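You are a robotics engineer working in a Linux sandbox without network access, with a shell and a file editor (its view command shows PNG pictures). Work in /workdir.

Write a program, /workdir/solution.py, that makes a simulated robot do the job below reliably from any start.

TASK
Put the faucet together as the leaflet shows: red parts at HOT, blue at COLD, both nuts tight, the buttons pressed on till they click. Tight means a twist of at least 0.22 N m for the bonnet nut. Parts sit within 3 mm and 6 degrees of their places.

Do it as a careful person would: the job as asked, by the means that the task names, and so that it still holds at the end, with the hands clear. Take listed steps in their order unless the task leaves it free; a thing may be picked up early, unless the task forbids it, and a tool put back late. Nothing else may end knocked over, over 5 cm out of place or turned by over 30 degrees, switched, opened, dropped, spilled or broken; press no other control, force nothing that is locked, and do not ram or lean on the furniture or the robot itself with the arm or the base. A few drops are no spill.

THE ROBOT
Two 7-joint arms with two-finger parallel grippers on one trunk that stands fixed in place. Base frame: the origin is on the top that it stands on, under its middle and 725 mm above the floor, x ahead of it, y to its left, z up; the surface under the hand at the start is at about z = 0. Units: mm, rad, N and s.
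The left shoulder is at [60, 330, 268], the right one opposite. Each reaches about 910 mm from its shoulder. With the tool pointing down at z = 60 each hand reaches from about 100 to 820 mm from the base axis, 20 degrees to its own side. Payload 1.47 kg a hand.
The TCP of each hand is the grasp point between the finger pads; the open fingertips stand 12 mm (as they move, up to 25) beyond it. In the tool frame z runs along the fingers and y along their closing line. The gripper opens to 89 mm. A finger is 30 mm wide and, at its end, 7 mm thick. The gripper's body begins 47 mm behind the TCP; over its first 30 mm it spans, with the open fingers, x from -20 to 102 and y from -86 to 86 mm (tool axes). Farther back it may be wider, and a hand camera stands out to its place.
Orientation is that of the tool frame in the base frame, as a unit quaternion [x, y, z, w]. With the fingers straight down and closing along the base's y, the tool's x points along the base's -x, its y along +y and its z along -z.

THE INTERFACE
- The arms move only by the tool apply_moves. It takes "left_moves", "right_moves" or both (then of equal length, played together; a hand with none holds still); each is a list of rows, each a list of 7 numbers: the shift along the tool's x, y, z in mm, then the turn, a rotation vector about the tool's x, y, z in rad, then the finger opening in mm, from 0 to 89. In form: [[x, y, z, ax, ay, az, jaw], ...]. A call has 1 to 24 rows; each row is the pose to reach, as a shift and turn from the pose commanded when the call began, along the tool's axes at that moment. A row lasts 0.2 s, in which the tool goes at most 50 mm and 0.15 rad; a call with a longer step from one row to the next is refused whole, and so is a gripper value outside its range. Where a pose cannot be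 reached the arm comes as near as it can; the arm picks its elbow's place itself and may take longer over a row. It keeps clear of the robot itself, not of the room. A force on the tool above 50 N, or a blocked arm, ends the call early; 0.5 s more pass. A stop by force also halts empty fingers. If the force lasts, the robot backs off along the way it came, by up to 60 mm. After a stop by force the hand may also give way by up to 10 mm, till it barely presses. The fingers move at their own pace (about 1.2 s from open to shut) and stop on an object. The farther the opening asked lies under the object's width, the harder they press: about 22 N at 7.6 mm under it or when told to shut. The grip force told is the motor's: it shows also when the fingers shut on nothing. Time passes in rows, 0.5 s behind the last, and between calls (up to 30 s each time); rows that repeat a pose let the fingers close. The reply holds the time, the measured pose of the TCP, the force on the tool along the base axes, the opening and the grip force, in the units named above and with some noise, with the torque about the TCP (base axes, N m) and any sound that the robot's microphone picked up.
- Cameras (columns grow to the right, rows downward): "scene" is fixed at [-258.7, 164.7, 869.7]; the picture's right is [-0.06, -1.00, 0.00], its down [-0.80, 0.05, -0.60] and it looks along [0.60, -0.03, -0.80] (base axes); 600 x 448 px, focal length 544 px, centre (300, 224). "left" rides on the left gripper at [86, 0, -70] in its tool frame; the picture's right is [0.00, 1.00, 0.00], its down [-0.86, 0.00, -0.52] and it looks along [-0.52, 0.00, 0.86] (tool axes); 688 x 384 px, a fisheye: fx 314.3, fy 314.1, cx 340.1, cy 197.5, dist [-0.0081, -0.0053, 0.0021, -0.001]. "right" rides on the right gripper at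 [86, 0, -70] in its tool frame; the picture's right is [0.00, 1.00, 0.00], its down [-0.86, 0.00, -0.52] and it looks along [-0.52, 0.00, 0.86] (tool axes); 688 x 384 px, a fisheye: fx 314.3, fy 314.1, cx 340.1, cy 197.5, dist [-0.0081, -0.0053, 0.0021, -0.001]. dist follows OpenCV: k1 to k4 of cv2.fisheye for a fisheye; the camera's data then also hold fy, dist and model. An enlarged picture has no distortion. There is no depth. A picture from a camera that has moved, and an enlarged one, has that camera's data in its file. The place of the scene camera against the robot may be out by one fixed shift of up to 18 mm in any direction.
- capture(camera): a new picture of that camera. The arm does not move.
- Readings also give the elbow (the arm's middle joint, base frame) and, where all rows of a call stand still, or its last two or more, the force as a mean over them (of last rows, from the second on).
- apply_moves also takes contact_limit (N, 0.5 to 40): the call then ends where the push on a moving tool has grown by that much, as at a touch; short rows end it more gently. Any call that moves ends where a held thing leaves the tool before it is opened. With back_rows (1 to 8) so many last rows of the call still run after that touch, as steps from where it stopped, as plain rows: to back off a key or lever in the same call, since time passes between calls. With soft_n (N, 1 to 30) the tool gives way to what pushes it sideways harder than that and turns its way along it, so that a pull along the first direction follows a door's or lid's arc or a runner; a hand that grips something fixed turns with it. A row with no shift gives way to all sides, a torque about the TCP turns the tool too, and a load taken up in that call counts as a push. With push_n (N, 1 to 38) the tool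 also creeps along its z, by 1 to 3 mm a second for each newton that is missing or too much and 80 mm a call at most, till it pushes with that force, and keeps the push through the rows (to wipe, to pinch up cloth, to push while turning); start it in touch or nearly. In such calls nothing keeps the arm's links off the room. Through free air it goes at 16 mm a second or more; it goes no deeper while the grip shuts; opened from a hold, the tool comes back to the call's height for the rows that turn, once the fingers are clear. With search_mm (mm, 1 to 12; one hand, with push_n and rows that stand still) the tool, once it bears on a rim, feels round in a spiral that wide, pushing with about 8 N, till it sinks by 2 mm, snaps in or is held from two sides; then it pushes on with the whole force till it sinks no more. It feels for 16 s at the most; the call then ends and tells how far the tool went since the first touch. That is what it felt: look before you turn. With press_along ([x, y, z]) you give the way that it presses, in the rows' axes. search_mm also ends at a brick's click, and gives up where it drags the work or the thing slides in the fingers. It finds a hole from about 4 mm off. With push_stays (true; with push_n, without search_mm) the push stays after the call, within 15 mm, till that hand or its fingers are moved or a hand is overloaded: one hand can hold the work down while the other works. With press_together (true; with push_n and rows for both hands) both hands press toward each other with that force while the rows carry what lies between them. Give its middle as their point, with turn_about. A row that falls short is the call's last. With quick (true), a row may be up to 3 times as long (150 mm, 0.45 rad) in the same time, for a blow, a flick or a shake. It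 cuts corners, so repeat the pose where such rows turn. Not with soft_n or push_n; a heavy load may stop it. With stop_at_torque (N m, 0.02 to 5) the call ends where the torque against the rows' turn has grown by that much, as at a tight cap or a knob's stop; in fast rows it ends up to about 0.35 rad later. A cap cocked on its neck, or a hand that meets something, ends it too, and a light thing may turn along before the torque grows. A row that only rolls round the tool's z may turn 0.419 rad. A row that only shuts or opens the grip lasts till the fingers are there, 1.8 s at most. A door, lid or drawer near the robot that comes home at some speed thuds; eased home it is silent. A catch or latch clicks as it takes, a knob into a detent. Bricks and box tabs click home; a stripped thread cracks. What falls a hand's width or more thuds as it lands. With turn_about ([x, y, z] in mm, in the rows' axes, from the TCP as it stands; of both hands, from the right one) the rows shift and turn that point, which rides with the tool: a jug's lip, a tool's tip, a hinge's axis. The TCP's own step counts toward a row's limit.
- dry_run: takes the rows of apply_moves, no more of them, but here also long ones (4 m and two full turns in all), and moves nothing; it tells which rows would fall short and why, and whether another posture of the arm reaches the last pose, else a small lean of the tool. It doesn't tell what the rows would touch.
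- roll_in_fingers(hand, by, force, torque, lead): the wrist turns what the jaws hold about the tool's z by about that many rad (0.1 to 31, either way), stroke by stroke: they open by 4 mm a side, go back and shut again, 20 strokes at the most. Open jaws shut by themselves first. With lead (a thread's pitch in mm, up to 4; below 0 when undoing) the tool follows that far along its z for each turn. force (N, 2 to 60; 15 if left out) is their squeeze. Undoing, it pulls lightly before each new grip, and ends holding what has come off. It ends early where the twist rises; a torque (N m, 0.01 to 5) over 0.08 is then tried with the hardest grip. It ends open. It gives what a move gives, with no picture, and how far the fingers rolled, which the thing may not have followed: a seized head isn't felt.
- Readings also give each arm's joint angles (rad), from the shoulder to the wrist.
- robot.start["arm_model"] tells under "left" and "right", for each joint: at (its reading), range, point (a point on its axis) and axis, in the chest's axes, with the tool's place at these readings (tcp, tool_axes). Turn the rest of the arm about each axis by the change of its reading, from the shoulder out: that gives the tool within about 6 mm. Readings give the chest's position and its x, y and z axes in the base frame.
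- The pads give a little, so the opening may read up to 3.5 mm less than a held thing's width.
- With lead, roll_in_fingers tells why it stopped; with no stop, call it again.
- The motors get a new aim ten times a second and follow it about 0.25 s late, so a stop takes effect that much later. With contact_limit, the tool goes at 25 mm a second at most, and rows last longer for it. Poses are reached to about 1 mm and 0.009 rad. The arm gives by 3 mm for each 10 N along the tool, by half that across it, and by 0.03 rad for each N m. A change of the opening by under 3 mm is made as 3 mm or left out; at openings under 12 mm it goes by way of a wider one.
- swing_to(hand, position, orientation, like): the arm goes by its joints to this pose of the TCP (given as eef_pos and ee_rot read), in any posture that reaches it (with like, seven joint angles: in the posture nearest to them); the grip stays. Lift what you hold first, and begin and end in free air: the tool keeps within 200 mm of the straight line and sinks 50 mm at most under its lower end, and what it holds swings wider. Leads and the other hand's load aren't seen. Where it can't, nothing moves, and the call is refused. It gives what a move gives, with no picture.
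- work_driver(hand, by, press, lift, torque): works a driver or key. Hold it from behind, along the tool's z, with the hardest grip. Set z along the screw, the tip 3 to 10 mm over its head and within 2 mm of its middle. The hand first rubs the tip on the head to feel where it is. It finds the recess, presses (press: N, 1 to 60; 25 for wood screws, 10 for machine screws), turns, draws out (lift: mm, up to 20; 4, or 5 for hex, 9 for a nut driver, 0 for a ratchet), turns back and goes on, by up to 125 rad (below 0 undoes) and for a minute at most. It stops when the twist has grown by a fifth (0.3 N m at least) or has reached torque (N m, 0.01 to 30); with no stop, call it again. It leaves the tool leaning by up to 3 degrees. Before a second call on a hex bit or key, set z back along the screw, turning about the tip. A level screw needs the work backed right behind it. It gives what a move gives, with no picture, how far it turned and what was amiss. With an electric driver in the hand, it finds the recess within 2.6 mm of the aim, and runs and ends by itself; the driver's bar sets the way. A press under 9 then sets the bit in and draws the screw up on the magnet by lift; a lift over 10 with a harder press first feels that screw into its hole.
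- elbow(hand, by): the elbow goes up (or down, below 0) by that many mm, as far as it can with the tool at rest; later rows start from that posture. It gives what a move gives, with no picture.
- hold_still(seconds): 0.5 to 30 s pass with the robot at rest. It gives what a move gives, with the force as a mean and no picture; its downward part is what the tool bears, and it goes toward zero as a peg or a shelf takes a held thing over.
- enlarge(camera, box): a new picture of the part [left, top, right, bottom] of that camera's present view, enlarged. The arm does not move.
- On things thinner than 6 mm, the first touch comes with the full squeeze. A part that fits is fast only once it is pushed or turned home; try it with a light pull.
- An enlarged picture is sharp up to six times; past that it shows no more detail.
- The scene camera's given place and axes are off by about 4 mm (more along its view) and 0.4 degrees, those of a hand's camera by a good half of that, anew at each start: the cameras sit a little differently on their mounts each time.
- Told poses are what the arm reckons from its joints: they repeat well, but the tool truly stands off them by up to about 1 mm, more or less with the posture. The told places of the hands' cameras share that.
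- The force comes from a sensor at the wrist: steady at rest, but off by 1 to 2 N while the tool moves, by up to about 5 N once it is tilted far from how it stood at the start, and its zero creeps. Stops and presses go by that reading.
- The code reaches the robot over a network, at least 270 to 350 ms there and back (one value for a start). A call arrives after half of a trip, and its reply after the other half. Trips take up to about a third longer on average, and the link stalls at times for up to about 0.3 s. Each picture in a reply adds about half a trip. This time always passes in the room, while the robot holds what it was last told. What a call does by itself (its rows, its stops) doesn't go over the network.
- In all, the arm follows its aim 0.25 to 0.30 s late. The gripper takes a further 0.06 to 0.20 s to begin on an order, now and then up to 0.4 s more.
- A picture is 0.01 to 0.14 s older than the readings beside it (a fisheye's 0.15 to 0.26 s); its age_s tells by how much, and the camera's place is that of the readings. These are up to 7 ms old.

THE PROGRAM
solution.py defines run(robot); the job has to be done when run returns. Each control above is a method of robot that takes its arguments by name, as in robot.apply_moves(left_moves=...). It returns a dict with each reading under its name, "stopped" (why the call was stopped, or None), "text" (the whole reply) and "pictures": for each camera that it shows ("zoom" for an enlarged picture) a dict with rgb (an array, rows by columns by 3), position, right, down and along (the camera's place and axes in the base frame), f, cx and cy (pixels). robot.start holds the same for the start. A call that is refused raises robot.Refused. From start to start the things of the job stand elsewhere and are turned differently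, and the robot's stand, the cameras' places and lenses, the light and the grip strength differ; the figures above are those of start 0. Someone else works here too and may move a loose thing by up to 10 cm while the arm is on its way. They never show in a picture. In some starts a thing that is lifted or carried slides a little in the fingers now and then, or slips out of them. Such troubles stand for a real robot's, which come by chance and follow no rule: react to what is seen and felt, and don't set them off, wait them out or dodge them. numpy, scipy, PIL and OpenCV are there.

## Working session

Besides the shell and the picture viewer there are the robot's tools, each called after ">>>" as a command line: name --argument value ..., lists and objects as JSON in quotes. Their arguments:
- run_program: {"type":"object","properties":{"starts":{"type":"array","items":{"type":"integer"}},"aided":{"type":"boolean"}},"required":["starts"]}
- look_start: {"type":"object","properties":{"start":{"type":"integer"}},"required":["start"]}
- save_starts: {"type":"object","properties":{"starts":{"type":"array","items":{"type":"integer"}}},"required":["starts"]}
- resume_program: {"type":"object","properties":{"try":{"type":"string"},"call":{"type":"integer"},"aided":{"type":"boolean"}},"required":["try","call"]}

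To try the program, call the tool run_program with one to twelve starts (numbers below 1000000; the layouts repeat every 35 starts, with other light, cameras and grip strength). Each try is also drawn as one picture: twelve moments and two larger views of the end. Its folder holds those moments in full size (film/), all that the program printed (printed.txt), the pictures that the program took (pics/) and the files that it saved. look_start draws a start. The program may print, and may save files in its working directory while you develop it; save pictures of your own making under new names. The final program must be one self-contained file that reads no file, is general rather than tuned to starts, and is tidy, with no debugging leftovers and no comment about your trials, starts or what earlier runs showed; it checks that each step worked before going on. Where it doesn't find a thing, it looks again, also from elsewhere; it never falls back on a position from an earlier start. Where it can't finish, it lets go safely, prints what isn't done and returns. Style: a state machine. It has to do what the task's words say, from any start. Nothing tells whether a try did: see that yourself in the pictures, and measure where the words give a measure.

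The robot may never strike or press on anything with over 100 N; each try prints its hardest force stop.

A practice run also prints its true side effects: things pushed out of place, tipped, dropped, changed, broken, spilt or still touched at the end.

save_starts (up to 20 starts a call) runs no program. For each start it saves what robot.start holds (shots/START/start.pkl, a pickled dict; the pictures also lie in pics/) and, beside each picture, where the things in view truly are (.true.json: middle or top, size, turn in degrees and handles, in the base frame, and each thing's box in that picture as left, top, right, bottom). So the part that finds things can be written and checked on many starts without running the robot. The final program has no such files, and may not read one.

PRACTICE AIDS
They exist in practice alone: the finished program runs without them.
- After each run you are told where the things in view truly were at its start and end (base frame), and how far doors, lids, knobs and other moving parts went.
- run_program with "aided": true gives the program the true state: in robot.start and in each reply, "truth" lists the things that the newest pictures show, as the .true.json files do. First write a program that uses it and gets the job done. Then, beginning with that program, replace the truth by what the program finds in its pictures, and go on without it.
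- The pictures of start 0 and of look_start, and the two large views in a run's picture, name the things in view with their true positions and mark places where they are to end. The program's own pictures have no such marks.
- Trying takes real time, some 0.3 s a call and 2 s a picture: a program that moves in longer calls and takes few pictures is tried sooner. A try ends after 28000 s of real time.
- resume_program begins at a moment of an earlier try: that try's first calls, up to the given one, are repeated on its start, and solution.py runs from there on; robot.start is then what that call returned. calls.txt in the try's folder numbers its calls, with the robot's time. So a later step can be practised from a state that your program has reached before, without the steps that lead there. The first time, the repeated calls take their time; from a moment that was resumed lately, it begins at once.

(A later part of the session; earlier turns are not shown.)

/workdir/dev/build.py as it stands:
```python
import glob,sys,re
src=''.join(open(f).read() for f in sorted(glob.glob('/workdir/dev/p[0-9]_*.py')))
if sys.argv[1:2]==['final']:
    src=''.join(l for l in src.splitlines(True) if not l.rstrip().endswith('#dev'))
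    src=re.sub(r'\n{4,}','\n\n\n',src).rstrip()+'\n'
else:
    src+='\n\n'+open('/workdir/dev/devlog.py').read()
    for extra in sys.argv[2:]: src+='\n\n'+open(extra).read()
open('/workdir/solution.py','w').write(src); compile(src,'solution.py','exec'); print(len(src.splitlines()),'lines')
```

```bash
cd /workdir/dev; cat p9_job.py
```

```text
# --------------------------------------------------------------------------
# Planning grips and ways
# --------------------------------------------------------------------------

LOOK_DOWN = math.radians(31.2)
BITE, PLAY, HOVER = 15.0, 11.0, 158.0


def grip_width(part, axes):
    return float(np.ptp(part.pose.world(part.kind.gripped) @ axes[:, 1]))


def lowest(tool, width):
    """The height of the hand's lowest point; the body counts as lower than it is."""
    return min(tool.world(np.vstack(finger_pieces(width)))[:, 2].min(), tool.world(HAND_BODY)[:, 2].min() - 5)


class Grasp:
    """A way to take a part: the hand's yaw against the part, its pitch and its shift across the pads."""

    def __init__(self, arm, part, yaw, pitch, shift):
        self.arm, self.part, self.yaw, self.pitch, self.shift = arm, part, yaw, pitch, shift
        self.aim()

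    def aim(self):
        part = self.part
        axes = pointing_down(lie_of(part) + self.yaw, self.pitch)
        self.width = grip_width(part, axes)
        self.opening = max(self.width + PLAY, 22.0)
        point = part.pose.world(part.kind.grip * UP)
        tip = max(tip_depth(self.width), tip_depth(self.opening))
        tips = point + BITE * axes[:, 2] + self.shift * axes[:, 0]
        floor = part.pose.origin[2] + part.kind.floor if part.upright() else part.level + 2
        self.tool = Pose(tips - tip * axes[:, 2] + max(0, floor - tips[2] + 15 * abs(axes[2, 0])) * UP, axes)
        self.hover = None

    def straight(self):
        return self.part.upright() and self.pitch == 0 and self.shift == 0

    def in_hand(self, tool):
        """The part's pose in the tool's frame once the pads have squared it."""
        pose = tool.inverse().carrying(self.part.pose)
        point, axis = pose.world(self.part.kind.grip * UP), pose.axes[:, 2]
        if abs(axis[1]) < 0.3:
            pose = pose.turned(np.cross(axis, unit(axis * [1, 0, 1])), point)
        if self.part.kind is not HANDLE and not self.part.lettered:
            pose = pose.turned(wrap(bearing(pose.axes[1]), QUARTER) * pose.axes[:, 2], point)
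        return pose.moved([0, -point[1], 0])


def lie_of(part):
    """The yaw to which a part's grips refer."""
    return bearing(part.pose.axes[:, 0 if math.sin(part.pose.tilt()) < 0.2 else 2])


def grasps(arm, part):
    level = math.sin(part.pose.tilt()) < 0.2
    yaws = around(2 if not level else 4 if part.kind.shape.period else 24)
    pitches = (0, 15, -15, 30, -30, 45, 60) if part.upright() else range(-35, 70, 5)
    return [Grasp(arm, part, yaw, math.radians(pitch), shift) for yaw in yaws for pitch in pitches
            for shift in ((0, 6, -6) if pitch == 0 and part.upright() else (0,))]


def righted(part, closing):
    """The part's axes when turned about the closing line as far toward upright as one grip allows."""
    axes, tilt = part.pose.axes, part.pose.tilt()
    if tilt > 2.4:
        return [turn(side * QUARTER * closing) @ axes for side in (1, -1)]
    return [turn(unit(np.cross(axes[:, 2], UP) + 1e-9) * tilt) @ axes]


# --------------------------------------------------------------------------
# The job
# --------------------------------------------------------------------------

class Job:
    """Each state does its piece of the work and returns the next state."""

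    STATIONS = ((330, 170, 540), (250, 170, 560), (430, 170, 560))
    PATIENCE = 10

    def __init__(self, robot):
        self.robot = robot
        self.arms = [Arm(robot, "left", 1), Arm(robot, "right", -1)]
        self.bench = self.steps = self.arm = self.grasp = self.hint = None

    @property
    def step(self):
        return self.steps[0]

    # ---- moving about

    def room(self, arm, without=None):
        solids = self.bench.solids() + [other.foot() for other in self.arms]
        solids += [solid for other in self.arms if other is not arm and other.parked for solid in other.solids()]
        return Room(solids + [solid for part in self.bench.loose if part is not without for solid in part.solids(3)])

    def fits(self, arm, room, tool, width, gap):
        """The hand's clearance at a pose, or None if it is under the gap or the pose is out of reach."""
        if room.distances(tool.world(hand_points(round(width)))).min() < gap:
            return None
        joints = arm.posture(tool)
        clearance = None if joints is None else arm.clearance(room, joints, width)
        return clearance if clearance is not None and clearance >= gap else None

    def routes(self, arm, goal):
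        """Lists of postures that lead to the goal, the shortest first."""
        def over(pose, height):
            out = pose.origin - arm.chain.shoulder
            for reach in (apart(out, (0, 0)), np.clip(apart(out, (0, 0)), 320, 600)):
                raised = Pose(at_height(arm.chain.shoulder + reach * heading(bearing(out)), height), pose.axes)
                if pose.origin[2] < height - 15 and arm.posture(raised) is not None:
                    return [raised]
            return []

        yield [goal]
        for height in (200, 250, 330, 420, 500):
            first, last = over(arm.tool, height), over(goal, height)
            yield from ([*vias, goal] for vias in (last, first, first + last) if vias)
        for reach, height in ((400, 400), (350, 500)):
            outward = bearing(arm.tool.origin + goal.origin - 2 * arm.chain.shoulder)
            middle = Pose(at_height(arm.chain.shoulder + reach * heading(outward), height), pointing_down(outward))
            yield over(arm.tool, height) + [middle] + over(goal, height) + [goal]

    def clear_route(self, arm, room, route, gap):
        """The route's postures if the swings between them touch nothing, else None."""
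        load = arm.in_hand.world(arm.held.kind.shape.points[::3]) if arm.held else None
        postures = [arm.joints] + [arm.posture(pose) for pose in route]
        if any(joints is None for joints in postures):
            return None
        ends = [arm.clearance(room, joints, arm.width, load) for joints in (postures[0], postures[-1])]
        for leg, (a, b) in enumerate(zip(postures, postures[1:])):
            for joints in np.linspace(a, b, 2 + int(np.abs(b - a).max() / 0.06))[1:]:
                slack = [end - 2 + 60 * np.abs(joints - postures[i])[:6].max() for i, end in zip((0, -1), ends)]
                if arm.clearance(room, joints, arm.width, load) < min(gap, *slack):
                    return None
        return postures[1:]

    def travel(self, arm, goal):
        room = self.room(arm)
        for gap, route in ((gap, route) for gap in (20, 8) for route in self.routes(arm, goal)):
            postures = self.clear_route(arm, room, route, gap)
            if postures:
                try:
                    for pose, joints in zip(route, postures):
                        arm.swing(pose, joints)
                    return
                except self.robot.Refused as refusal:
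                    raise Setback(f"the {arm.name} arm can't swing there: {refusal}") from refusal
        raise Setback(f"no clear way for the {arm.name} arm")

    def park(self, arm):
        if arm.parked:
            return
        room = self.room(arm)
        places = [Pose(at_height(arm.chain.shoulder + 290 * heading(yaw), 400), pointing_down(yaw))
                  for yaw in arm.sign * np.radians([70, 50, 30, 10, -10, -25])]
        self.travel(arm, max(places, key=lambda place: min(self.fits(arm, room, place, 89, 0) or 0, 70)))
        arm.parked = True

    def engage(self, arm):
        for other in self.arms:
            if other is not arm:
                self.park(other)
        self.arm = arm

    def rise(self, arm, height):
        """Lifts the hand straight up till it and its load are at the height, or as far as it reaches."""
        low = lowest(arm.aim, arm.width)
        if arm.held:
            low = min(low, arm.aim.carrying(arm.in_hand).world(arm.held.kind.shape.points)[:, 2].min())
        room = self.room(arm, arm.held)
        gap = min(2.0, arm.clearance(room, arm.joints, arm.width) - 2)
        for share in (1.0, 0.7, 0.4):
            goal = arm.aim.moved(share * (height - low) * UP)
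            if height > low + 3 and all(self.fits(arm, room, pose, arm.width, gap) is not None for pose in arm.way(goal)):
                arm.go(goal, step=25)
                return

    # ---- looking

    def identify(self, arm, pixel, kinds, wide):
        """The part that shows at a pixel of the wide view, or None."""
        places = self.bench.levels(wide, pixel)
        if not places:
            return None
        view, hidden = arm.zoom(places[0] + 10 * UP, 90 if kinds[0][0] is ROD else 62)
        found = []
        for (kind, paint), place in itertools.product(kinds, places):
            part = Part(kind, paint, None, place[2])
            match = self.locate(part, view, hidden, place, kind.shape.rests[kind is ROD:], 40 if kind is ROD else 25)
            if match:
                found.append((match.score + 0.01 * kind.shape.size, part))
        return max(found, key=lambda item: item[0])[1] if found else None

    def locate(self, part, view, hidden, place, rests, reach):
        """Sets the part's pose by an enlarged view; returns the match, or None if the part isn't there."""
        match = fit_resting(part.looks, part.paint, view, hidden, at_height(place, part.level), rests, reach)
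        note("locate", part, match)  #dev
        if not match.credible(part.looks):
            return None
        part.pose = match.pose
        if part.kind is BUTTON and math.sin(part.pose.tilt()) < 0.2:
            middle = part.middle()
            yaw = read_letter(view, middle + BUTTON.shape.middle, part.paint)
            part.lettered = yaw is not None
            axes = spin(yaw) if part.lettered else turn([0.0, math.pi, 0.0])
            part.pose = BUTTON.shape.resting(axes, at_height(middle, part.level))
        return match

    def take_stock(self, arm, look):
        """Adds the loose parts in the arm's wide view to those that are known."""
        bench = self.bench
        for pixel, kinds in bench.spot(look, [other.foot() for other in self.arms]):
            part = None if bench.knows(look.view, pixel) else self.identify(arm, pixel, kinds, look.view)
            if part and all(apart(part.middle(), other.middle()) > 14 for other in bench.loose):
                bench.loose.append(part)
                note("found", part, part.middle(), round(math.degrees(part.pose.tilt())))  #dev

    def note_rod(self):
        block = self.bench.block
        pose = SHAPES["rod in sleeve"].resting(np.eye(3), block.world([*BLOCK_ROD, BLOCK_TOP]))
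        self.bench.loose.append(Part(ROD, None, pose, BLOCK_TOP, sleeved=True))

    def look_at(self, place):
        """Takes stock from above the place; tells whether an arm could get its camera there."""
        options = []
        for arm in self.arms:
            room, outward = self.room(arm), bearing(place - arm.chain.shoulder)
            for yaw, lean, distance in itertools.product(outward + around(8), (0.0, 0.3, 0.55), (340, 430)):
                axes = pointing_down(yaw, LOOK_DOWN + lean)
                camera = axes @ arm.mount.axes[:, 2]
                cost = 3 * lean + distance / 200 + 0.1 * abs(wrap(yaw - outward)) + 0.3 * (arm is not self.arm)
                options.append((cost, arm, room, Pose(place - distance * camera - axes @ arm.mount.origin, axes)))
        for _, arm, room, tool in sorted(options, key=lambda option: option[0]):
            if self.fits(arm, room, tool, 89, 30) is not None:
                self.engage(arm)
                self.travel(arm, tool)
                arm.grip(89)
                look = Colours(arm.capture())
                if self.bench.rod_in_sleeve and ROD in self.bench.lacks():
                    block = find_block([look], near(self.bench.block.origin, 150))
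                    if block:
                        self.bench.block = block
                        self.note_rod()
                self.take_stock(arm, look)
                return True
        return False

    def look_round(self, content, hint, spread, looks):
        """Looks at unseen ground round the hint till content() holds."""
        for _ in range(looks):
            place = None if content() else self.bench.next_sight(hint, spread)
            if place is None:
                break
            self.look_at(place)
        return content()

    # ---- states

    def survey(self):
        looks = [Colours(arm.view(arm.lens)) for arm in self.arms]
        for x, y, z in self.STATIONS:
            left, right = self.arms
            for arm in (right, left) if right.tool.origin[1] > -y and left.tool.origin[1] > y else (left, right):
                axes = pointing_down(math.pi, LOOK_DOWN)
                station = Pose([x, arm.sign * y, z] - axes @ arm.mount.origin, axes)
                arm.swing(station, arm.posture(station))
            looks += [Colours(arm.capture()) for arm in self.arms]
            faucet, hot = find_faucet(looks) or (None, None)
            leaflet = faucet and find_leaflet(looks, faucet)
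            block = faucet and find_block(looks, near(faucet.origin, 600) & ~near(faucet.world([*BOARD_MIDDLE, 0]), 120))
            if leaflet and block:
                break
        else:
            raise Setback("the faucet, its leaflet or the block isn't in sight")
        note("survey", faucet.origin, math.degrees(faucet.yaw), hot, block.origin, leaflet.origin)  #dev
        self.bench = Bench(faucet, leaflet, block, looks)
        sides = ((hot, "HOT"), (-hot, "COLD"))
        self.steps = [Step(kind, *side) for kind in KINDS[:-1] for side in sides] + [Step(ROD, 0, "the middle")]
        self.note_rod()
        for arm, look in zip(self.arms, looks[-2:]):
            self.take_stock(arm, look)
        return self.sight_seats

    def sight_seats(self):
        """Each arm finds the seats from several sides, and with them how its camera sits."""
        for arm in self.arms:
            if arm.faucet is None:
                self.engage(arm)
                arm.mount_error, arm.faucet = self.seats_by(arm)
                self.bench.faucet = arm.faucet
        self.look_round(lambda: not self.bench.lacks(), self.bench.faucet.origin, 350, 6)
        return self.choose

    def seats_by(self, arm):
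        faucet, room, sightings = self.bench.faucet, self.room(arm), []
        outward = bearing(faucet.origin - arm.chain.shoulder)
        for yaw, height in ((135, 230), (45, 190), (-45, 230), (-135, 190), (-90, 230), (0, 190), (90, 230), (150, 190)):
            tool = Pose(faucet.world([0, 0, height]), pointing_down(outward + arm.sign * math.radians(yaw)))
            if self.fits(arm, room, tool, 89, 15) is None:
                continue
            self.travel(arm, tool)
            picture = arm.enlarge(faucet.world([0, 0, SEAT_TOP]), 78)
            view = arm.view(picture)
            for side in (1, -1):
                bore = find_bore(view, faucet.world([0, side * SEAT_OFFSET, SEAT_TOP]), faucet.yaw)
                if bore is not None:
                    sightings.append((picture, arm.tool.axes, side, view.project(bore)))
            found = len(sightings) >= 7 and calibrate(sightings, faucet)
            if found:
                return found
        raise Setback(f"the {arm.name} camera doesn't make out the seats")

    def choose(self):
        if not self.steps or self.step.setbacks >= self.PATIENCE:
            return self.finish
        parts = [part for part in self.bench.loose if self.step.takes(part)]
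        if not parts:
            return self.search
        self.grasp = self.best_grasp(parts)
        if self.grasp is None:
            self.forget(parts[0])
            raise Setback(f"no way to grip the {parts[0]}")
        return self.pick

    def forget(self, part):
        self.bench.loose.remove(part)
        self.hint = part.middle()

    def search(self):
        bench = self.bench
        bench.unseen = bench.open_ground()
        hint = bench.faucet.origin if self.hint is None else self.hint
        if not self.look_round(lambda: any(map(self.step.takes, bench.loose)), hint, 200, 10):
            self.step.setbacks += 3
            raise Setback(f"the part for the {self.step} isn't in sight")
        return self.choose

    def best_grasp(self, parts):
        options = []
        for part, arm in itertools.product(parts, self.arms):
            room = self.room(arm, part)
            for grasp in grasps(arm, part):
                direct = grasp.straight() or part.kind is ROD
                cost = 30 * (not direct) + 12 * abs(grasp.pitch) + 3 * (arm is not self.arm) + 40 * (not part.upright())
                cost += 40 * sum(a is arm and np.linalg.norm(rotvec(axes.T @ grasp.tool.axes)) < 0.4 for a, axes in self.step.shunned)
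                cost += 0.01 * abs(apart(part.pose.origin, arm.chain.shoulder) - 430)
                cost += 1.5 * abs(wrap(yaw_of(grasp.tool.axes) - bearing(part.pose.origin - arm.chain.shoulder)))
                options.append((cost, grasp, room))
        best, least = None, np.inf
        for cost, grasp, room in sorted(options, key=lambda option: option[0]):
            gap = self.approach(grasp, room) if cost < least else None
            if gap is not None:
                cost += 40 * math.exp(-gap / 5) + 60 * self.bench.crowding(grasp.tool.world(HAND_BODY))
                if cost < least and self.leads_on(grasp):
                    best, least = grasp, cost
        note("grasp", best and (best.arm.name, str(best.part), best.tool.origin, np.degrees([yaw_of(best.tool.axes), best.pitch]), best.shift, least))  #dev
        return best

    def approach(self, grasp, room):
        """Sets the pose in free air from which the hand goes in; returns the least clearance, or None."""
        if lowest(grasp.tool, grasp.width) < 1.5:
            return None
        back, least = unit(UP - grasp.tool.axes[:, 2]), np.inf
        for distance in range(0, 220, 22):
            grasp.hover = grasp.tool.moved(distance * back)
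            gap = self.fits(grasp.arm, room, grasp.hover, grasp.opening, 1.5)
            if gap is None:
                return None
            least = min(least, gap)
            if distance > 60 and gap > 24:
                return least
        return None

    def leads_on(self, grasp):
        in_hand = grasp.in_hand(grasp.tool)
        plan = self.placing if grasp.straight() or grasp.part.kind is ROD else self.resting_place
        return plan(grasp.arm, grasp.part, in_hand, grasp.width) is not None

    def placing(self, arm, part, in_hand, width):
        """The part's pose at its place that suits the arm best, or None."""
        kind, room, options = part.kind, self.room(arm, part), []
        spins = kind.spins if not part.lettered else (0.0, math.pi)[:1 + (part.paint == "red")]
        for turned in spins:
            goal = Pose(self.step.place(arm.faucet, kind.rest), spin(arm.faucet.yaw + turned))
            tool = goal.carrying(in_hand.inverse())
            gap = self.fits(arm, room, tool, width + PLAY, 0.5)
            if gap is not None and self.fits(arm, room, tool.moved((HOVER - kind.rest) * UP), width, 10) is not None:
                wrist = abs(wrap(yaw_of(tool.axes) - bearing(tool.origin - arm.chain.shoulder)))
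                options.append((8 * math.exp(-gap / 5) + (2 if kind is NUT else 0.5) * wrist, goal))
        return min(options, key=lambda option: option[0])[1] if options else None

    def resting_place(self, arm, part, in_hand, width):
        """The tool's pose that sets the part down on bare table, as near upright as it can, or None."""
        room = self.room(arm, part)
        for axes in righted(part, part.pose.axes @ in_hand.axes[1]):
            for place in self.bench.free_places(room, arm.chain.shoulder, part.middle()):
                tool = part.kind.shape.resting(axes, place).carrying(in_hand.inverse())
                short = max(0.0, 1.5 - lowest(tool, width))
                if short > 7:
                    break
                facing = bearing(place - arm.chain.shoulder) - yaw_of(tool.axes)
                for change in sorted(wrap(around(8)), key=abs):
                    turned = tool.turned((facing + change) * UP, place).moved(short * UP)
                    if all(self.fits(arm, room, turned.moved(z * UP), width + PLAY, 12) is not None for z in (0, 60)):
                        return turned
        return None

    def pick(self):
        grasp = self.grasp
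        arm, part = grasp.arm, grasp.part
        self.engage(arm)
        arm.grip(grasp.opening)
        self.step.shunned.append((arm, grasp.tool.axes))
        self.travel(arm, grasp.hover)
        self.step.shunned.pop()
        before, sleeved = part.pose, part.looks is not part.kind.shape
        view, hidden = arm.zoom(part.middle(), part.kind.shape.size + 22)
        if not self.locate(part, view, hidden, part.middle(), part.looks.rests[part.kind is ROD and not sleeved:], 18):
            self.forget(part)
            raise Setback(f"the {part} is no longer where it was")
        if abs(part.pose.tilt() - before.tilt()) > 0.5:
            raise Setback(f"the {part} lies otherwise than it seemed")
        grasp.yaw = self.nearest_yaw(part, yaw_of(arm.aim.axes) - lie_of(part))
        grasp.aim()
        if self.approach(grasp, self.room(arm, part)) is None or not self.leads_on(grasp):
            raise Setback(f"the {part} needs another grip")
        arm.grip(grasp.opening)
        way = arm.way(grasp.tool, 5, grasp.hover)
        if not arm.follow(arm.way(way[1]) + way[2:] + [grasp.tool], contact_limit=6):
            self.step.shunned.append((arm, grasp.tool.axes))
            arm.go(grasp.hover)
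            self.forget(part)
            raise Setback(f"the hand didn't get down to the {part}")
        tool = arm.tool
        arm.grip(0)
        self.forget(part)
        if not -4.5 < arm.width - grasp.width < 4 and not (part.kind is CARTRIDGE and 5 < arm.width < 12):
            arm.grip(grasp.opening)
            arm.go(grasp.hover)
            raise Setback(f"the fingers didn't close on the {part}")
        arm.held, arm.held_width, arm.in_hand = part, arm.width, grasp.in_hand(tool)
        part.looks = part.kind.shape
        if sleeved:
            self.bench.rod_in_sleeve = False
            arm.go(arm.aim.moved(42 * UP), step=10)
        else:
            arm.go(grasp.hover, step=20)
        if grasp.straight() or part.kind is ROD:
            self.rise(arm, HOVER)
            return self.insert
        return self.set_down

    @staticmethod
    def nearest_yaw(part, yaw):
        level = math.sin(part.pose.tilt()) < 0.2
        period = math.pi if not level else QUARTER if part.kind.shape.period else 1e-6
        return yaw - wrap(yaw, period)

    def inspect(self, arm):
        """Sees how the part sits in the fingers."""
        part, expected = arm.held, arm.tool.carrying(arm.in_hand)
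        shape = part.kind.shape
        view, hidden = arm.zoom(expected.world(shape.middle), shape.size + 14)
        log_truth(arm, part, expected)  #dev
        match, slid = fit_held(shape, part.paint, view, hidden, arm.tool, arm.width, expected)
        if slid:
            arm.in_hand = arm.tool.inverse().carrying(match.pose)
        part.pose = arm.tool.carrying(arm.in_hand)

    def set_down(self):
        arm = self.arm
        part = arm.held
        part.pose = self.grasp.tool.carrying(arm.in_hand)
        tool = self.resting_place(arm, part, arm.in_hand, arm.width)
        if tool is None:
            raise Setback(f"no place to set the {part} down")
        self.travel(arm, tool.moved(60 * UP))
        arm.follow([tool.moved(z * UP) for z in (14, 11, 8, 6, 4, 2, 0, -1)], contact_limit=3)
        pose, part.level = arm.tool.carrying(arm.in_hand), 0.0
        part.pose = part.kind.shape.resting(pose.axes, at_height(pose.world(part.kind.shape.middle), 0))
        self.let_go(arm)
        arm.go(arm.aim.moved(70 * UP), step=20)
        self.bench.loose.append(part)
        self.step.setbacks += 0.5
        return self.choose

    def let_go(self, arm):
        arm.held = None
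        arm.grip(max(arm.width + PLAY, 22.0))

    def insert(self):
        arm, step = self.arm, self.step
        part, kind = arm.held, step.kind

        def plan():
            goal = self.placing(arm, part, arm.in_hand, arm.width)
            if goal is None:
                raise Setback(f"the hand has no room at the {step}")
            tool = goal.carrying(arm.in_hand.inverse())
            hover = tool.moved((HOVER - kind.rest) * UP)
            if np.linalg.norm(hover.origin - arm.aim.origin) > 25 or np.linalg.norm(rotvec(hover.axes.T @ arm.aim.axes)) > 0.3:
                self.travel(arm, hover)
            return goal, tool

        def excess():
            return arm.tool.carrying(arm.in_hand).origin[2] - kind.rest

        for _ in range(3):
            plan()
            self.inspect(arm)
            goal, tool = plan()
            entry = kind.entry - kind.rest
            heights = sorted({*(entry + np.array([5, 2.5, 0, -2, -4])), *np.arange(-3, 10, 2.0), *np.arange(9, entry, 3.5)}, reverse=True)
            arm.follow(arm.way(tool.moved((entry + 18) * UP)))
            arm.follow([tool.moved(z * UP) for z in heights], contact_limit=4)
            note("excess", excess())  #dev
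            if excess() > 2:
                arm.push(8, search_mm=3)
                note("excess after search", excess())  #dev
            if excess() <= 2:
                break
            arm.go(tool.moved((HOVER - kind.rest) * UP), step=20)
        else:
            raise Setback(f"the {step} won't go home")
        part.pose = Pose(step.place(arm.faucet, kind.home), goal.axes)
        return {NUT: self.tighten, BUTTON: self.click}.get(kind, self.release)

    def tighten(self):
        arm = self.arm
        part = arm.held
        arm.push(4, rows=2)
        turned = 0.0
        for _ in range(3):
            rolled, tight = arm.screw(24, 0.32)
            turned += rolled
            if tight:
                break
        note("turned", turned, tight)  #dev
        if not tight:
            raise Setback(f"the {self.step} doesn't get tight")
        return lambda: self.check(part)

    def click(self):
        arm = self.arm
        for force in (9, 13):
            if "snap" not in arm.heard:
                arm.push(force, rows=4)
        note("heard", arm.heard)  #dev
        arm.heard = ""
        return self.release

    def release(self):
        part = self.arm.held
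        self.let_go(self.arm)
        return lambda: self.check(part)

    def check(self, part):
        arm, step = self.arm, self.step
        self.rise(arm, HOVER + 10)
        view, hidden = arm.zoom(part.middle(), part.kind.shape.size + 14)
        log_truth(arm, part, part.pose)  #dev
        match = fit_placed(part.kind.shape, part.paint, view, hidden, part.pose)
        note("check", part, match, match.pose.origin - part.pose.origin, np.degrees(rotvec(match.pose.axes @ part.pose.axes.T)))  #dev
        self.bench.placed.append(part)
        self.steps.pop(0)
        self.hint = None
        return self.choose

    def recover(self, setback):
        print(f"Setback: {setback}.")
        if self.steps is None:
            return self.finish
        self.step.setbacks += 1
        arm = self.arm
        if isinstance(setback, Dropped):
            self.hint, arm.held = arm.tool.origin, None
        if arm and arm.held:
            self.rise(arm, HOVER)
            return self.set_down if self.step.setbacks < self.PATIENCE else self.finish
        if arm:
            self.rise(arm, 100)
        if self.step.setbacks >= self.PATIENCE:
            return self.finish
        return self.choose if all(arm.faucet for arm in self.arms) else self.sight_seats

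    def finish(self):
        for arm in self.arms if self.bench else ():
            try:
                self.park(arm)
            except Setback as setback:
                print(f"The {arm.name} arm stays where it is: {setback}.")
        if self.steps == []:
            print("The faucet is put together.")
        else:
            print("Not done:", ", ".join(map(str, self.steps or ["the whole faucet"])))
        return None


def run(robot):
    job = Job(robot)
    log_start(job)  #dev
    state = job.survey
    while state:
        note("STATE", getattr(state, "__name__", ""), job.steps and job.step)  #dev
        try:
            state = state()
        except Setback as setback:
            state = functools.partial(job.recover, setback)
```

```bash
cd /workdir/dev; cat t_plan.py; cat /tmp/d.py; ls /workdir/runs /workdir/pics | head -80
```

```text
from lib import *
import time
class Refused(Exception): pass
class Mock:
    Refused=Refused
    def __init__(s,k):
        s.start=pickle.load(open(f'/workdir/shots/{k}/start.pkl','rb')); s.start.pop('truth',None); s.st={k:v for k,v in s.start.items() if k.startswith(('left_','right_'))}; s.t=0; s.swings=0; s.job=None; s.bad=[]
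    def rep(s,**k): return dict(s.st,time_s=s.t,stopped=None,text='',**k) if 'stopped' not in k else dict(s.st,time_s=s.t,**k)
    def put(s,h,p,R,q): s.st[h+'_eef_pos']=np.array(p); s.st[h+'_ee_rot']=Rotation.from_matrix(R).as_quat(); s.st[h+'_joint angles']=q
    def swing_to(s,hand,position,orientation,like):
        s.t+=1.2+1.0*np.abs(np.array(like)-s.st[hand+'_joint angles']).max(); s.swings+=1; s.put(hand,position,Rotation.from_quat(orientation).as_matrix(),np.array(like)); return s.rep()
    def apply_moves(s,left_moves=None,right_moves=None,**o):
        h='left' if left_moves else 'right'; rows=np.array(left_moves or right_moves); arm=s.job.arms[h=='right']
        d=np.diff(np.vstack([np.zeros(7),rows]),axis=0); assert np.linalg.norm(d[:,:3],axis=1).max()<=50 and np.linalg.norm(d[:,3:6],axis=1).max()<=.15 and len(rows)<=24
        g=arm.aim.carrying(Pose(rows[-1,:3],turn(rows[-1,3:6]))); stop=None
        if 'contact_limit' in o and arm.held and apart(g.carrying(arm.in_hand).origin,s.job.step.place(arm.faucet,0))<3: g=g.moved(3*UP); stop='touch'
        q=arm.chain.posture(g.origin,g.axes,arm.joints)
        if q is None: s.bad.append(('unreach',g.origin)); q=arm.joints
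        s.put(h,g.origin,g.axes,q); s.t+=.8+.2*len(rows)
        j=rows[-1,6]; s.st[h+'_width']=j if j else s.job.grasp.width
        return s.rep(stopped=stop,text='')
    def roll_in_fingers(s,hand,**k): s.st[hand+'_width']=58; s.t+=90; return s.rep(stopped='twist',text='fingers rolled: 19')
NAMES={'cartridge':CARTRIDGE,'nut':NUT,'handle':HANDLE,'button':BUTTON,'rod':ROD}
class J(Job):
    def survey(s):
        looks=[Colours(v) for v in survey_views(s.k)]
        for arm in s.arms:
            axes=pointing_down(math.pi,LOOK_DOWN); st=Pose([330,arm.sign*170,540]-axes@arm.mount.origin,axes); arm.swing(st,arm.posture(st))
        F,hot=find_faucet(looks); Lf=find_leaflet(looks,F); B=find_block(looks,near(F.origin,600)&~near(F.world([25,0,0]),120))
        s.bench=Bench(F,Lf,B,looks); sides=((hot,'HOT'),(-hot,'COLD'))
        s.steps=[Step(kind,*side) for kind in KINDS[:-1] for side in sides]+[Step(ROD,0,'the middle')]; s.note_rod()
        for t in truth(s.k):
            n=t['name'].split(); kind=NAMES.get(n[-1])
            if kind and kind is not ROD:
                ax=spin(math.radians(t['yaw'])) if not t['tilt'] else spin(math.radians(-55))@turn([0,math.radians(t['tilt']),0])
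                p=Part(kind,n[0] if n[0] in('red','blue') else None,kind.shape.resting(ax,at_height(t['centre'],0))); p.lettered=kind is BUTTON; s.bench.loose.append(p)
        return s.sight_seats
    def seats_by(s,arm):
        F=s.bench.faucet; out=bearing(F.origin-arm.chain.shoulder)
        for yaw,h in ((135,230),(45,190),(-45,230),(-135,190)):
            tool=Pose(F.world([0,0,h]),pointing_down(out+arm.sign*math.radians(yaw)))
            if s.fits(arm,s.room(arm),tool,89,15) is None: print('   calib pose bad',arm.name,yaw)
            else: s.travel(arm,tool)
        return np.zeros(6),F
    def locate(s,*a): return True
    def inspect(s,arm): pass
    def check(s,part):
        s.rise(s.arm,HOVER+10); s.bench.placed.append(part); s.steps.pop(0); return s.choose
    def search(s): return s.finish
    def pick(s):
        g=s.grasp; s.out.append('%s%s%s(%.0f)'%(g.arm.name[0].upper(),g.part.kind.name[0],'' if g.straight() else ' p%.0f s%.0f'%(math.degrees(g.pitch),g.shift),s.approach(g,s.room(g.arm,g.part)))); return Job.pick(s)
Arm.zoom=lambda s,*a:(None,None)
def go(k,edit=None):
    t=time.time(); r=Mock(k); j=J(r); j.k=k; j.out=[]; r.job=j; st=j.survey
    while st:
        try: st=st()
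        except Setback as e: st=functools.partial(j.recover,e)
        if edit and j.bench: edit(j); edit=None
    print(k,' '.join(j.out),'sim %.0f swings %d cpu %.0f'%(r.t,r.swings,time.time()-t),r.bad or '')
if __name__=='__main__':
    for k in map(int,sys.argv[1:]): go(k)
import sys; k=int(sys.argv[1]); sys.argv=['x']; sys.path.insert(0,'/workdir/dev')
from t_plan import *
o=J.travel
def tr(s,arm,goal):
    try: o(s,arm,goal)
    except Setback:
        room=s.room(arm); print('from',arm.tool.origin,arm.joints,'to',goal.origin,np.degrees(yaw_of(goal.axes)),arm.posture(goal))
        for route in s.routes(arm,goal):
            P=[arm.joints]+[arm.posture(p) for p in route]
            print([p.origin.round() for p in route],[None if a is None or b is None else int(min(arm.clearance(room,q,arm.width) for q in np.linspace(a,b,20))) for a,b in zip(P,P[1:])])
        raise SystemExit
J.travel=tr
ob=J.best_grasp
def bg(s,parts):
    g=ob(s,parts)
    if g is None:
        for part in parts:
          print(part,part.pose.origin,'in faucet',s.bench.faucet.local(part.pose.origin),'in leaflet',s.bench.leaflet.local(part.pose.origin))
          for arm in s.arms:
            room=s.room(arm,part); R=[]
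            for g in grasps(arm,part):
                a=s.approach(g,room); R.append((round(float(room.distances(g.tool.world(hand_points(round(g.opening)))).min()),1),round(math.degrees(yaw_of(g.tool.axes))),round(math.degrees(g.pitch)),g.shift,arm.posture(g.tool) is not None,a and round(float(a),1),a and s.leads_on(g)))
            print(arm.name,sorted(R,key=lambda r:-r[0])[:8])
        raise SystemExit
    return g
J.best_grasp=bg
go(k)
/workdir/pics:
a.png
b.png
s0.png
s1.png

/workdir/runs:
002_start0
003_start0
004_start0
005_start0
006_start0
006_start1
006_start10
006_start11
006_start2
006_start3
006_start4
006_start5
006_start6
006_start7
006_start8
006_start9
007_start12
007_start13
007_start14
007_start15
007_start16
007_start17
007_start18
007_start19
008_start19
009_start19
```

```bash
cd /workdir/dev; python3 build.py dev; (timeout 500 python3 t_plan.py 0 11 12 13 14 > /tmp/p1.txt 2>&1 &) ; timeout 500 python3 t_plan.py 15 16 17 18 19 > /tmp/p2.txt 2>&1; sleep 20; cat /tmp/p1.txt /tmp/p2.txt | cut -c1-250 | head -60
```

```text
1823 lines
Setback: no clear way for the right arm.
Setback: no clear way for the right arm.
Setback: no clear way for the right arm.
Setback: no clear way for the right arm.
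Setback: no clear way for the right arm.
Setback: no clear way for the right arm.
Setback: no clear way for the right arm.
Setback: no clear way for the right arm.
Setback: no clear way for the right arm.
Setback: no clear way for the right arm.
Not done: handle at HOT, handle at COLD, red button at HOT, blue button at COLD, rod at the middle
0 Rc(25) Lc p-15 s0(17) Lc(56) Ln(44) Ln(16) Rh p30 s0(10) sim 352 swings 29 cpu 10 
The faucet is put together.
11 Rc(25) Rc(23) Rn(26) Ln(27) Lh(13) Rh p30 s0(9) Rh(28) Rb(27) Rb(48) Lr p0 s6(25) sim 463 swings 46 cpu 6 
The faucet is put together.
12 Rc(35) Lc(5) Rn(49) Rn(32) Rh(24) Rh p45 s0(8) Rh(41) Rb(25) Lb(19) Lr(25) sim 448 swings 40 cpu 6 
The faucet is put together.
13 Rc(32) Rc(22) Rn(22) Rn p-15 s0(27) Rn(28) Rh(14) Rh(4) Rb(11) Rb(32) Lr(25) sim 449 swings 39 cpu 6 
The faucet is put together.
14 Rc(31) Rc(39) Rn(40) Rn(44) Rh(43) Rh p15 s0(15) Rh(41) Rb(19) Rb(20) Rr(25) sim 439 swings 37 cpu 5 
The faucet is put together.
15 Lc(22) Lc(44) Ln(26) Rn(37) Rh(27) Rh(55) Rb(24) Lb(45) Lr(25) sim 428 swings 36 cpu 5 
Setback: the handle needs another grip.
Setback: no way to grip the red button.
Not done: red button at HOT, blue button at COLD, rod at the middle
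16 Rc(44) Rc(7) Rn(44) Rn(51) Rh(53) Lh(3) Rh p-30 s0(8) Rh(57) sim 385 swings 31 cpu 5 
The faucet is put together.
17 Rc(45) Rc(26) Rn(34) Rn(9) Rh(35) Rh(44) Rb(26) Rb(44) Lr(25) sim 426 swings 36 cpu 5 
The left arm stays where it is: no clear way for the left arm.
Not done: nut at COLD, handle at HOT, handle at COLD, red button at HOT, blue button at COLD, rod at the middle
18 Lc(30) Lc(21) Ln(14) Ln p-15 s0(17) Ln p-15 s0(27) Ln p-15 s0(27) Ln p-15 s0(27) Ln p-15 s0(27) Ln p-15 s0(27) Ln p-15 s0(27) Ln p-15 s0(27) Ln p-15 s0(27) Ln p-15 s0(27) Ln p-15 s0(27) Ln p-15 s0(27) Ln p-15 s0(27) Ln p-15 s0(27) Ln p-15 s0(27) L
Not done: handle at COLD, red button at HOT, blue button at COLD, rod at the middle
19 Lc(34) Lc(17) Ln(18) Ln p-30 s0(11) Ln(57) Lh(37) Lh p0 s-6(5) Lh p-15 s0(32) Lh p-15 s0(32) Lh p-15 s0(32) Lh p-15 s0(32) Lh p-15 s0(32) Lh p-15 s0(32) Lh p-15 s0(32) Lh p-15 s0(32) Lh p-15 s0(32) Lh p-15 s0(32) Lh p-15 s0(32) Lh p-15 s0(32) Lh p
```

View /workdir/start0/pics/000_scene.png

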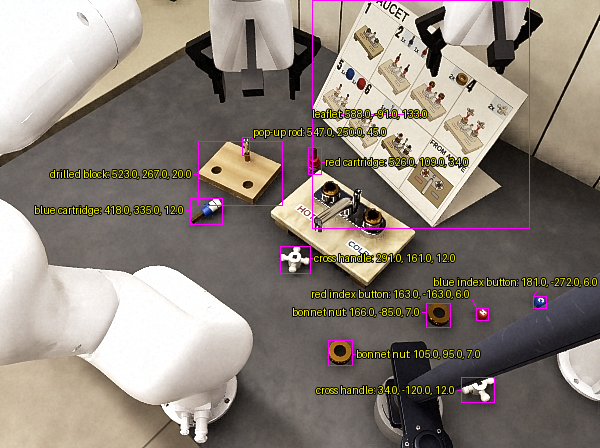

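>>> run_program --starts '[15,17,14]' --aided true

```text
start 15: the program ran to its end; ended at 548 s after 211 calls; force stops 0; side effects: none; picture: runs/010_start15/film.png
truly, at the start (base frame, mm): red cartridge middle [511.0, 279.0, 34.0], turned 150.0 degrees; cross handle middle [271.0, -30.0, 12.0], turned 28.0 degrees; blue cartridge middle [625.0, 449.0, 34.0], turned 85.0 degrees; cross handle middle [359.0, -182.0, 12.0], turned 146.0 degrees; pop-up rod middle [706.0, 212.0, 45.0], turned -141.0 degrees; bonnet nut middle [258.0, 228.0, 7.0], turned 159.0 degrees; red index button middle [298.0, 34.0, 6.0], turned 55.0 degrees; bonnet nut middle [224.0, 85.0, 7.0], turned -137.0 degrees; blue index button middle [231.0, -183.0, 6.0], turned 114.0 degrees; leaflet middle [679.0, -37.0, 133.0], turned -135.0 degrees; drilled block middle [687.0, 236.0, 20.0], turned -141.0 degrees
truly, at the end (base frame, mm): red cartridge middle [481.0, 156.0, 91.0], turned -133.0 degrees; cross handle middle [481.0, 156.0, 108.0], turned 44.0 degrees; blue cartridge middle [409.0, 84.0, 91.0], turned 46.0 degrees; cross handle middle [409.0, 84.0, 108.0], turned 136.0 degrees; pop-up rod middle [457.0, 108.0, 96.0], turned -96.0 degrees; bonnet nut middle [409.0, 84.0, 79.0], turned 110.0 degrees; red index button middle [481.0, 156.0, 126.0], turned 44.0 degrees; bonnet nut middle [482.0, 156.0, 79.0], turned -46.0 degrees; blue index button middle [409.0, 84.0, 126.0], turned -140.0 degrees; chrome polish bottle middle [318.0, -460.0, 85.0], turned -135.0 degrees
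Setback: the fingers didn't close on the nut.
The faucet is put together.

start 17: the program ran to its end; ended at 244 s after 112 calls; force stops 0; side effects: none; picture: runs/010_start17/film.png
truly, at the start (base frame, mm): red cartridge middle [476.0, -16.0, 34.0], turned -134.0 degrees; cross handle middle [177.0, 75.0, 12.0], turned 26.0 degrees; blue cartridge middle [536.0, 70.0, 34.0], turned 174.0 degrees; cross handle middle [326.0, -94.0, 12.0], turned -81.0 degrees; pop-up rod middle [673.0, 185.0, 45.0], turned -151.0 degrees; bonnet nut middle [338.0, 248.0, 7.0], turned 59.0 degrees; red index button middle [391.0, -47.0, 6.0], turned 15.0 degrees; bonnet nut middle [193.0, 233.0, 7.0], turned 11.0 degrees; blue index button middle [268.0, -180.0, 6.0], turned 12.0 degrees; leaflet middle [600.0, -127.0, 133.0], turned -139.0 degrees; drilled block middle [658.0, 212.0, 20.0], turned -151.0 degrees; chrome polish bottle middle [318.0, -460.0, 85.0], turned -135.0 degrees
truly, at the end (base frame, mm): red cartridge middle [482.0, 156.0, 91.0], turned -135.0 degrees; cross handle middle [177.0, 75.0, 12.0], turned 26.0 degrees; blue cartridge middle [409.0, 85.0, 91.0], turned -135.0 degrees; cross handle middle [326.0, -94.0, 12.0], turned -81.0 degrees; pop-up rod middle [673.0, 185.0, 45.0], turned -151.0 degrees; bonnet nut middle [482.0, 156.0, 79.0], turned -29.0 degrees; red index button middle [391.0, -47.0, 6.0], turned 15.0 degrees; bonnet nut middle [193.0, 233.0, 7.0], turned 11.0 degrees; blue index button middle [268.0, -180.0, 6.0], turned 12.0 degrees; chrome polish bottle middle [318.0, -460.0, 85.0], turned -135.0 degrees; leaflet middle [600.0, -127.0, 133.0], turned -139.0 degrees
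Setback: the right arm can't swing there: it found no way there; nothing moved.
Setback: the right arm can't swing there: it found no way there; nothing moved.
Setback: the right arm can't swing there: it found no way there; nothing moved.
Setback: the right arm can't swing there: it found no way there; nothing moved.
Setback: the right arm can't swing there: it found no way there; nothing moved.
Setback: the right arm can't swing there: it found no way there; nothing moved.
Setback: the right arm can't swing there: it found no way there; nothing moved.
Setback: the right arm can't swing there: it found no way there; nothing moved.
Setback: the right arm can't swing there: it found no way there; nothing moved.
Setback: the right arm can't swing there: it found no way there; nothing moved.
Setback: the right arm can't swing there: it found no way there; nothing moved.
Setback: the right arm can't swing there: it found no way there; nothing moved.
Setback: the right arm can't swing there: it found no way there; nothing moved.
Setback: the right arm can't swing there: it found no way there; nothing moved.
Setback: the right arm can't swing there: it found no way there; nothing moved.
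Setback: the right arm can't swing there: it found no way there; nothing moved.
Setback: the right arm can't swing there: it found no way there; nothing moved.
Setback: the right arm can't swing there: it found no way there; nothing moved.
Not done: nut at COLD, handle at HOT, handle at COLD, red button at HOT, blue button at COLD, rod at the middle

start 14: the program ran to its end; ended at 555 s after 197 calls; force stops 0; side effects: none; picture: runs/010_start14/film.png
truly, at the start (base frame, mm): red cartridge middle [300.0, 51.0, 34.0], turned 147.0 degrees; cross handle middle [575.0, -530.0, 12.0], turned -61.0 degrees; blue cartridge middle [363.0, 71.0, 34.0], turned -54.0 degrees; cross handle middle [789.0, -302.0, 12.0], turned 28.0 degrees; pop-up rod middle [198.0, -19.0, 45.0], turned -29.0 degrees; bonnet nut middle [536.0, -357.0, 7.0], turned 139.0 degrees; red index button middle [590.0, -192.0, 6.0], turned -15.0 degrees; bonnet nut middle [604.0, -295.0, 7.0], turned -10.0 degrees; blue index button middle [724.0, -261.0, 6.0], turned 24.0 degrees; leaflet middle [582.0, 102.0, 133.0], turned -58.0 degrees; drilled block middle [184.0, -45.0, 20.0], turned -29.0 degrees
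truly, at the end (base frame, mm): red cartridge middle [410.0, -84.0, 91.0], turned 135.0 degrees; cross handle middle [410.0, -84.0, 108.0], turned -46.0 degrees; blue cartridge middle [482.0, -156.0, 91.0], turned -45.0 degrees; cross handle middle [482.0, -156.0, 108.0], turned -42.0 degrees; pop-up rod middle [458.0, -108.0, 96.0], turned -134.0 degrees; bonnet nut middle [409.0, -84.0, 79.0], turned 78.0 degrees; red index button middle [410.0, -84.0, 126.0], turned 129.0 degrees; bonnet nut middle [482.0, -156.0, 79.0], turned -72.0 degrees; blue index button middle [482.0, -156.0, 126.0], turned -47.0 degrees; faucet grease jar middle [304.0, 445.0, 20.0], turned -45.0 degrees; leaflet middle [582.0, 102.0, 133.0], turned -58.0 degrees
The faucet is put together.
```

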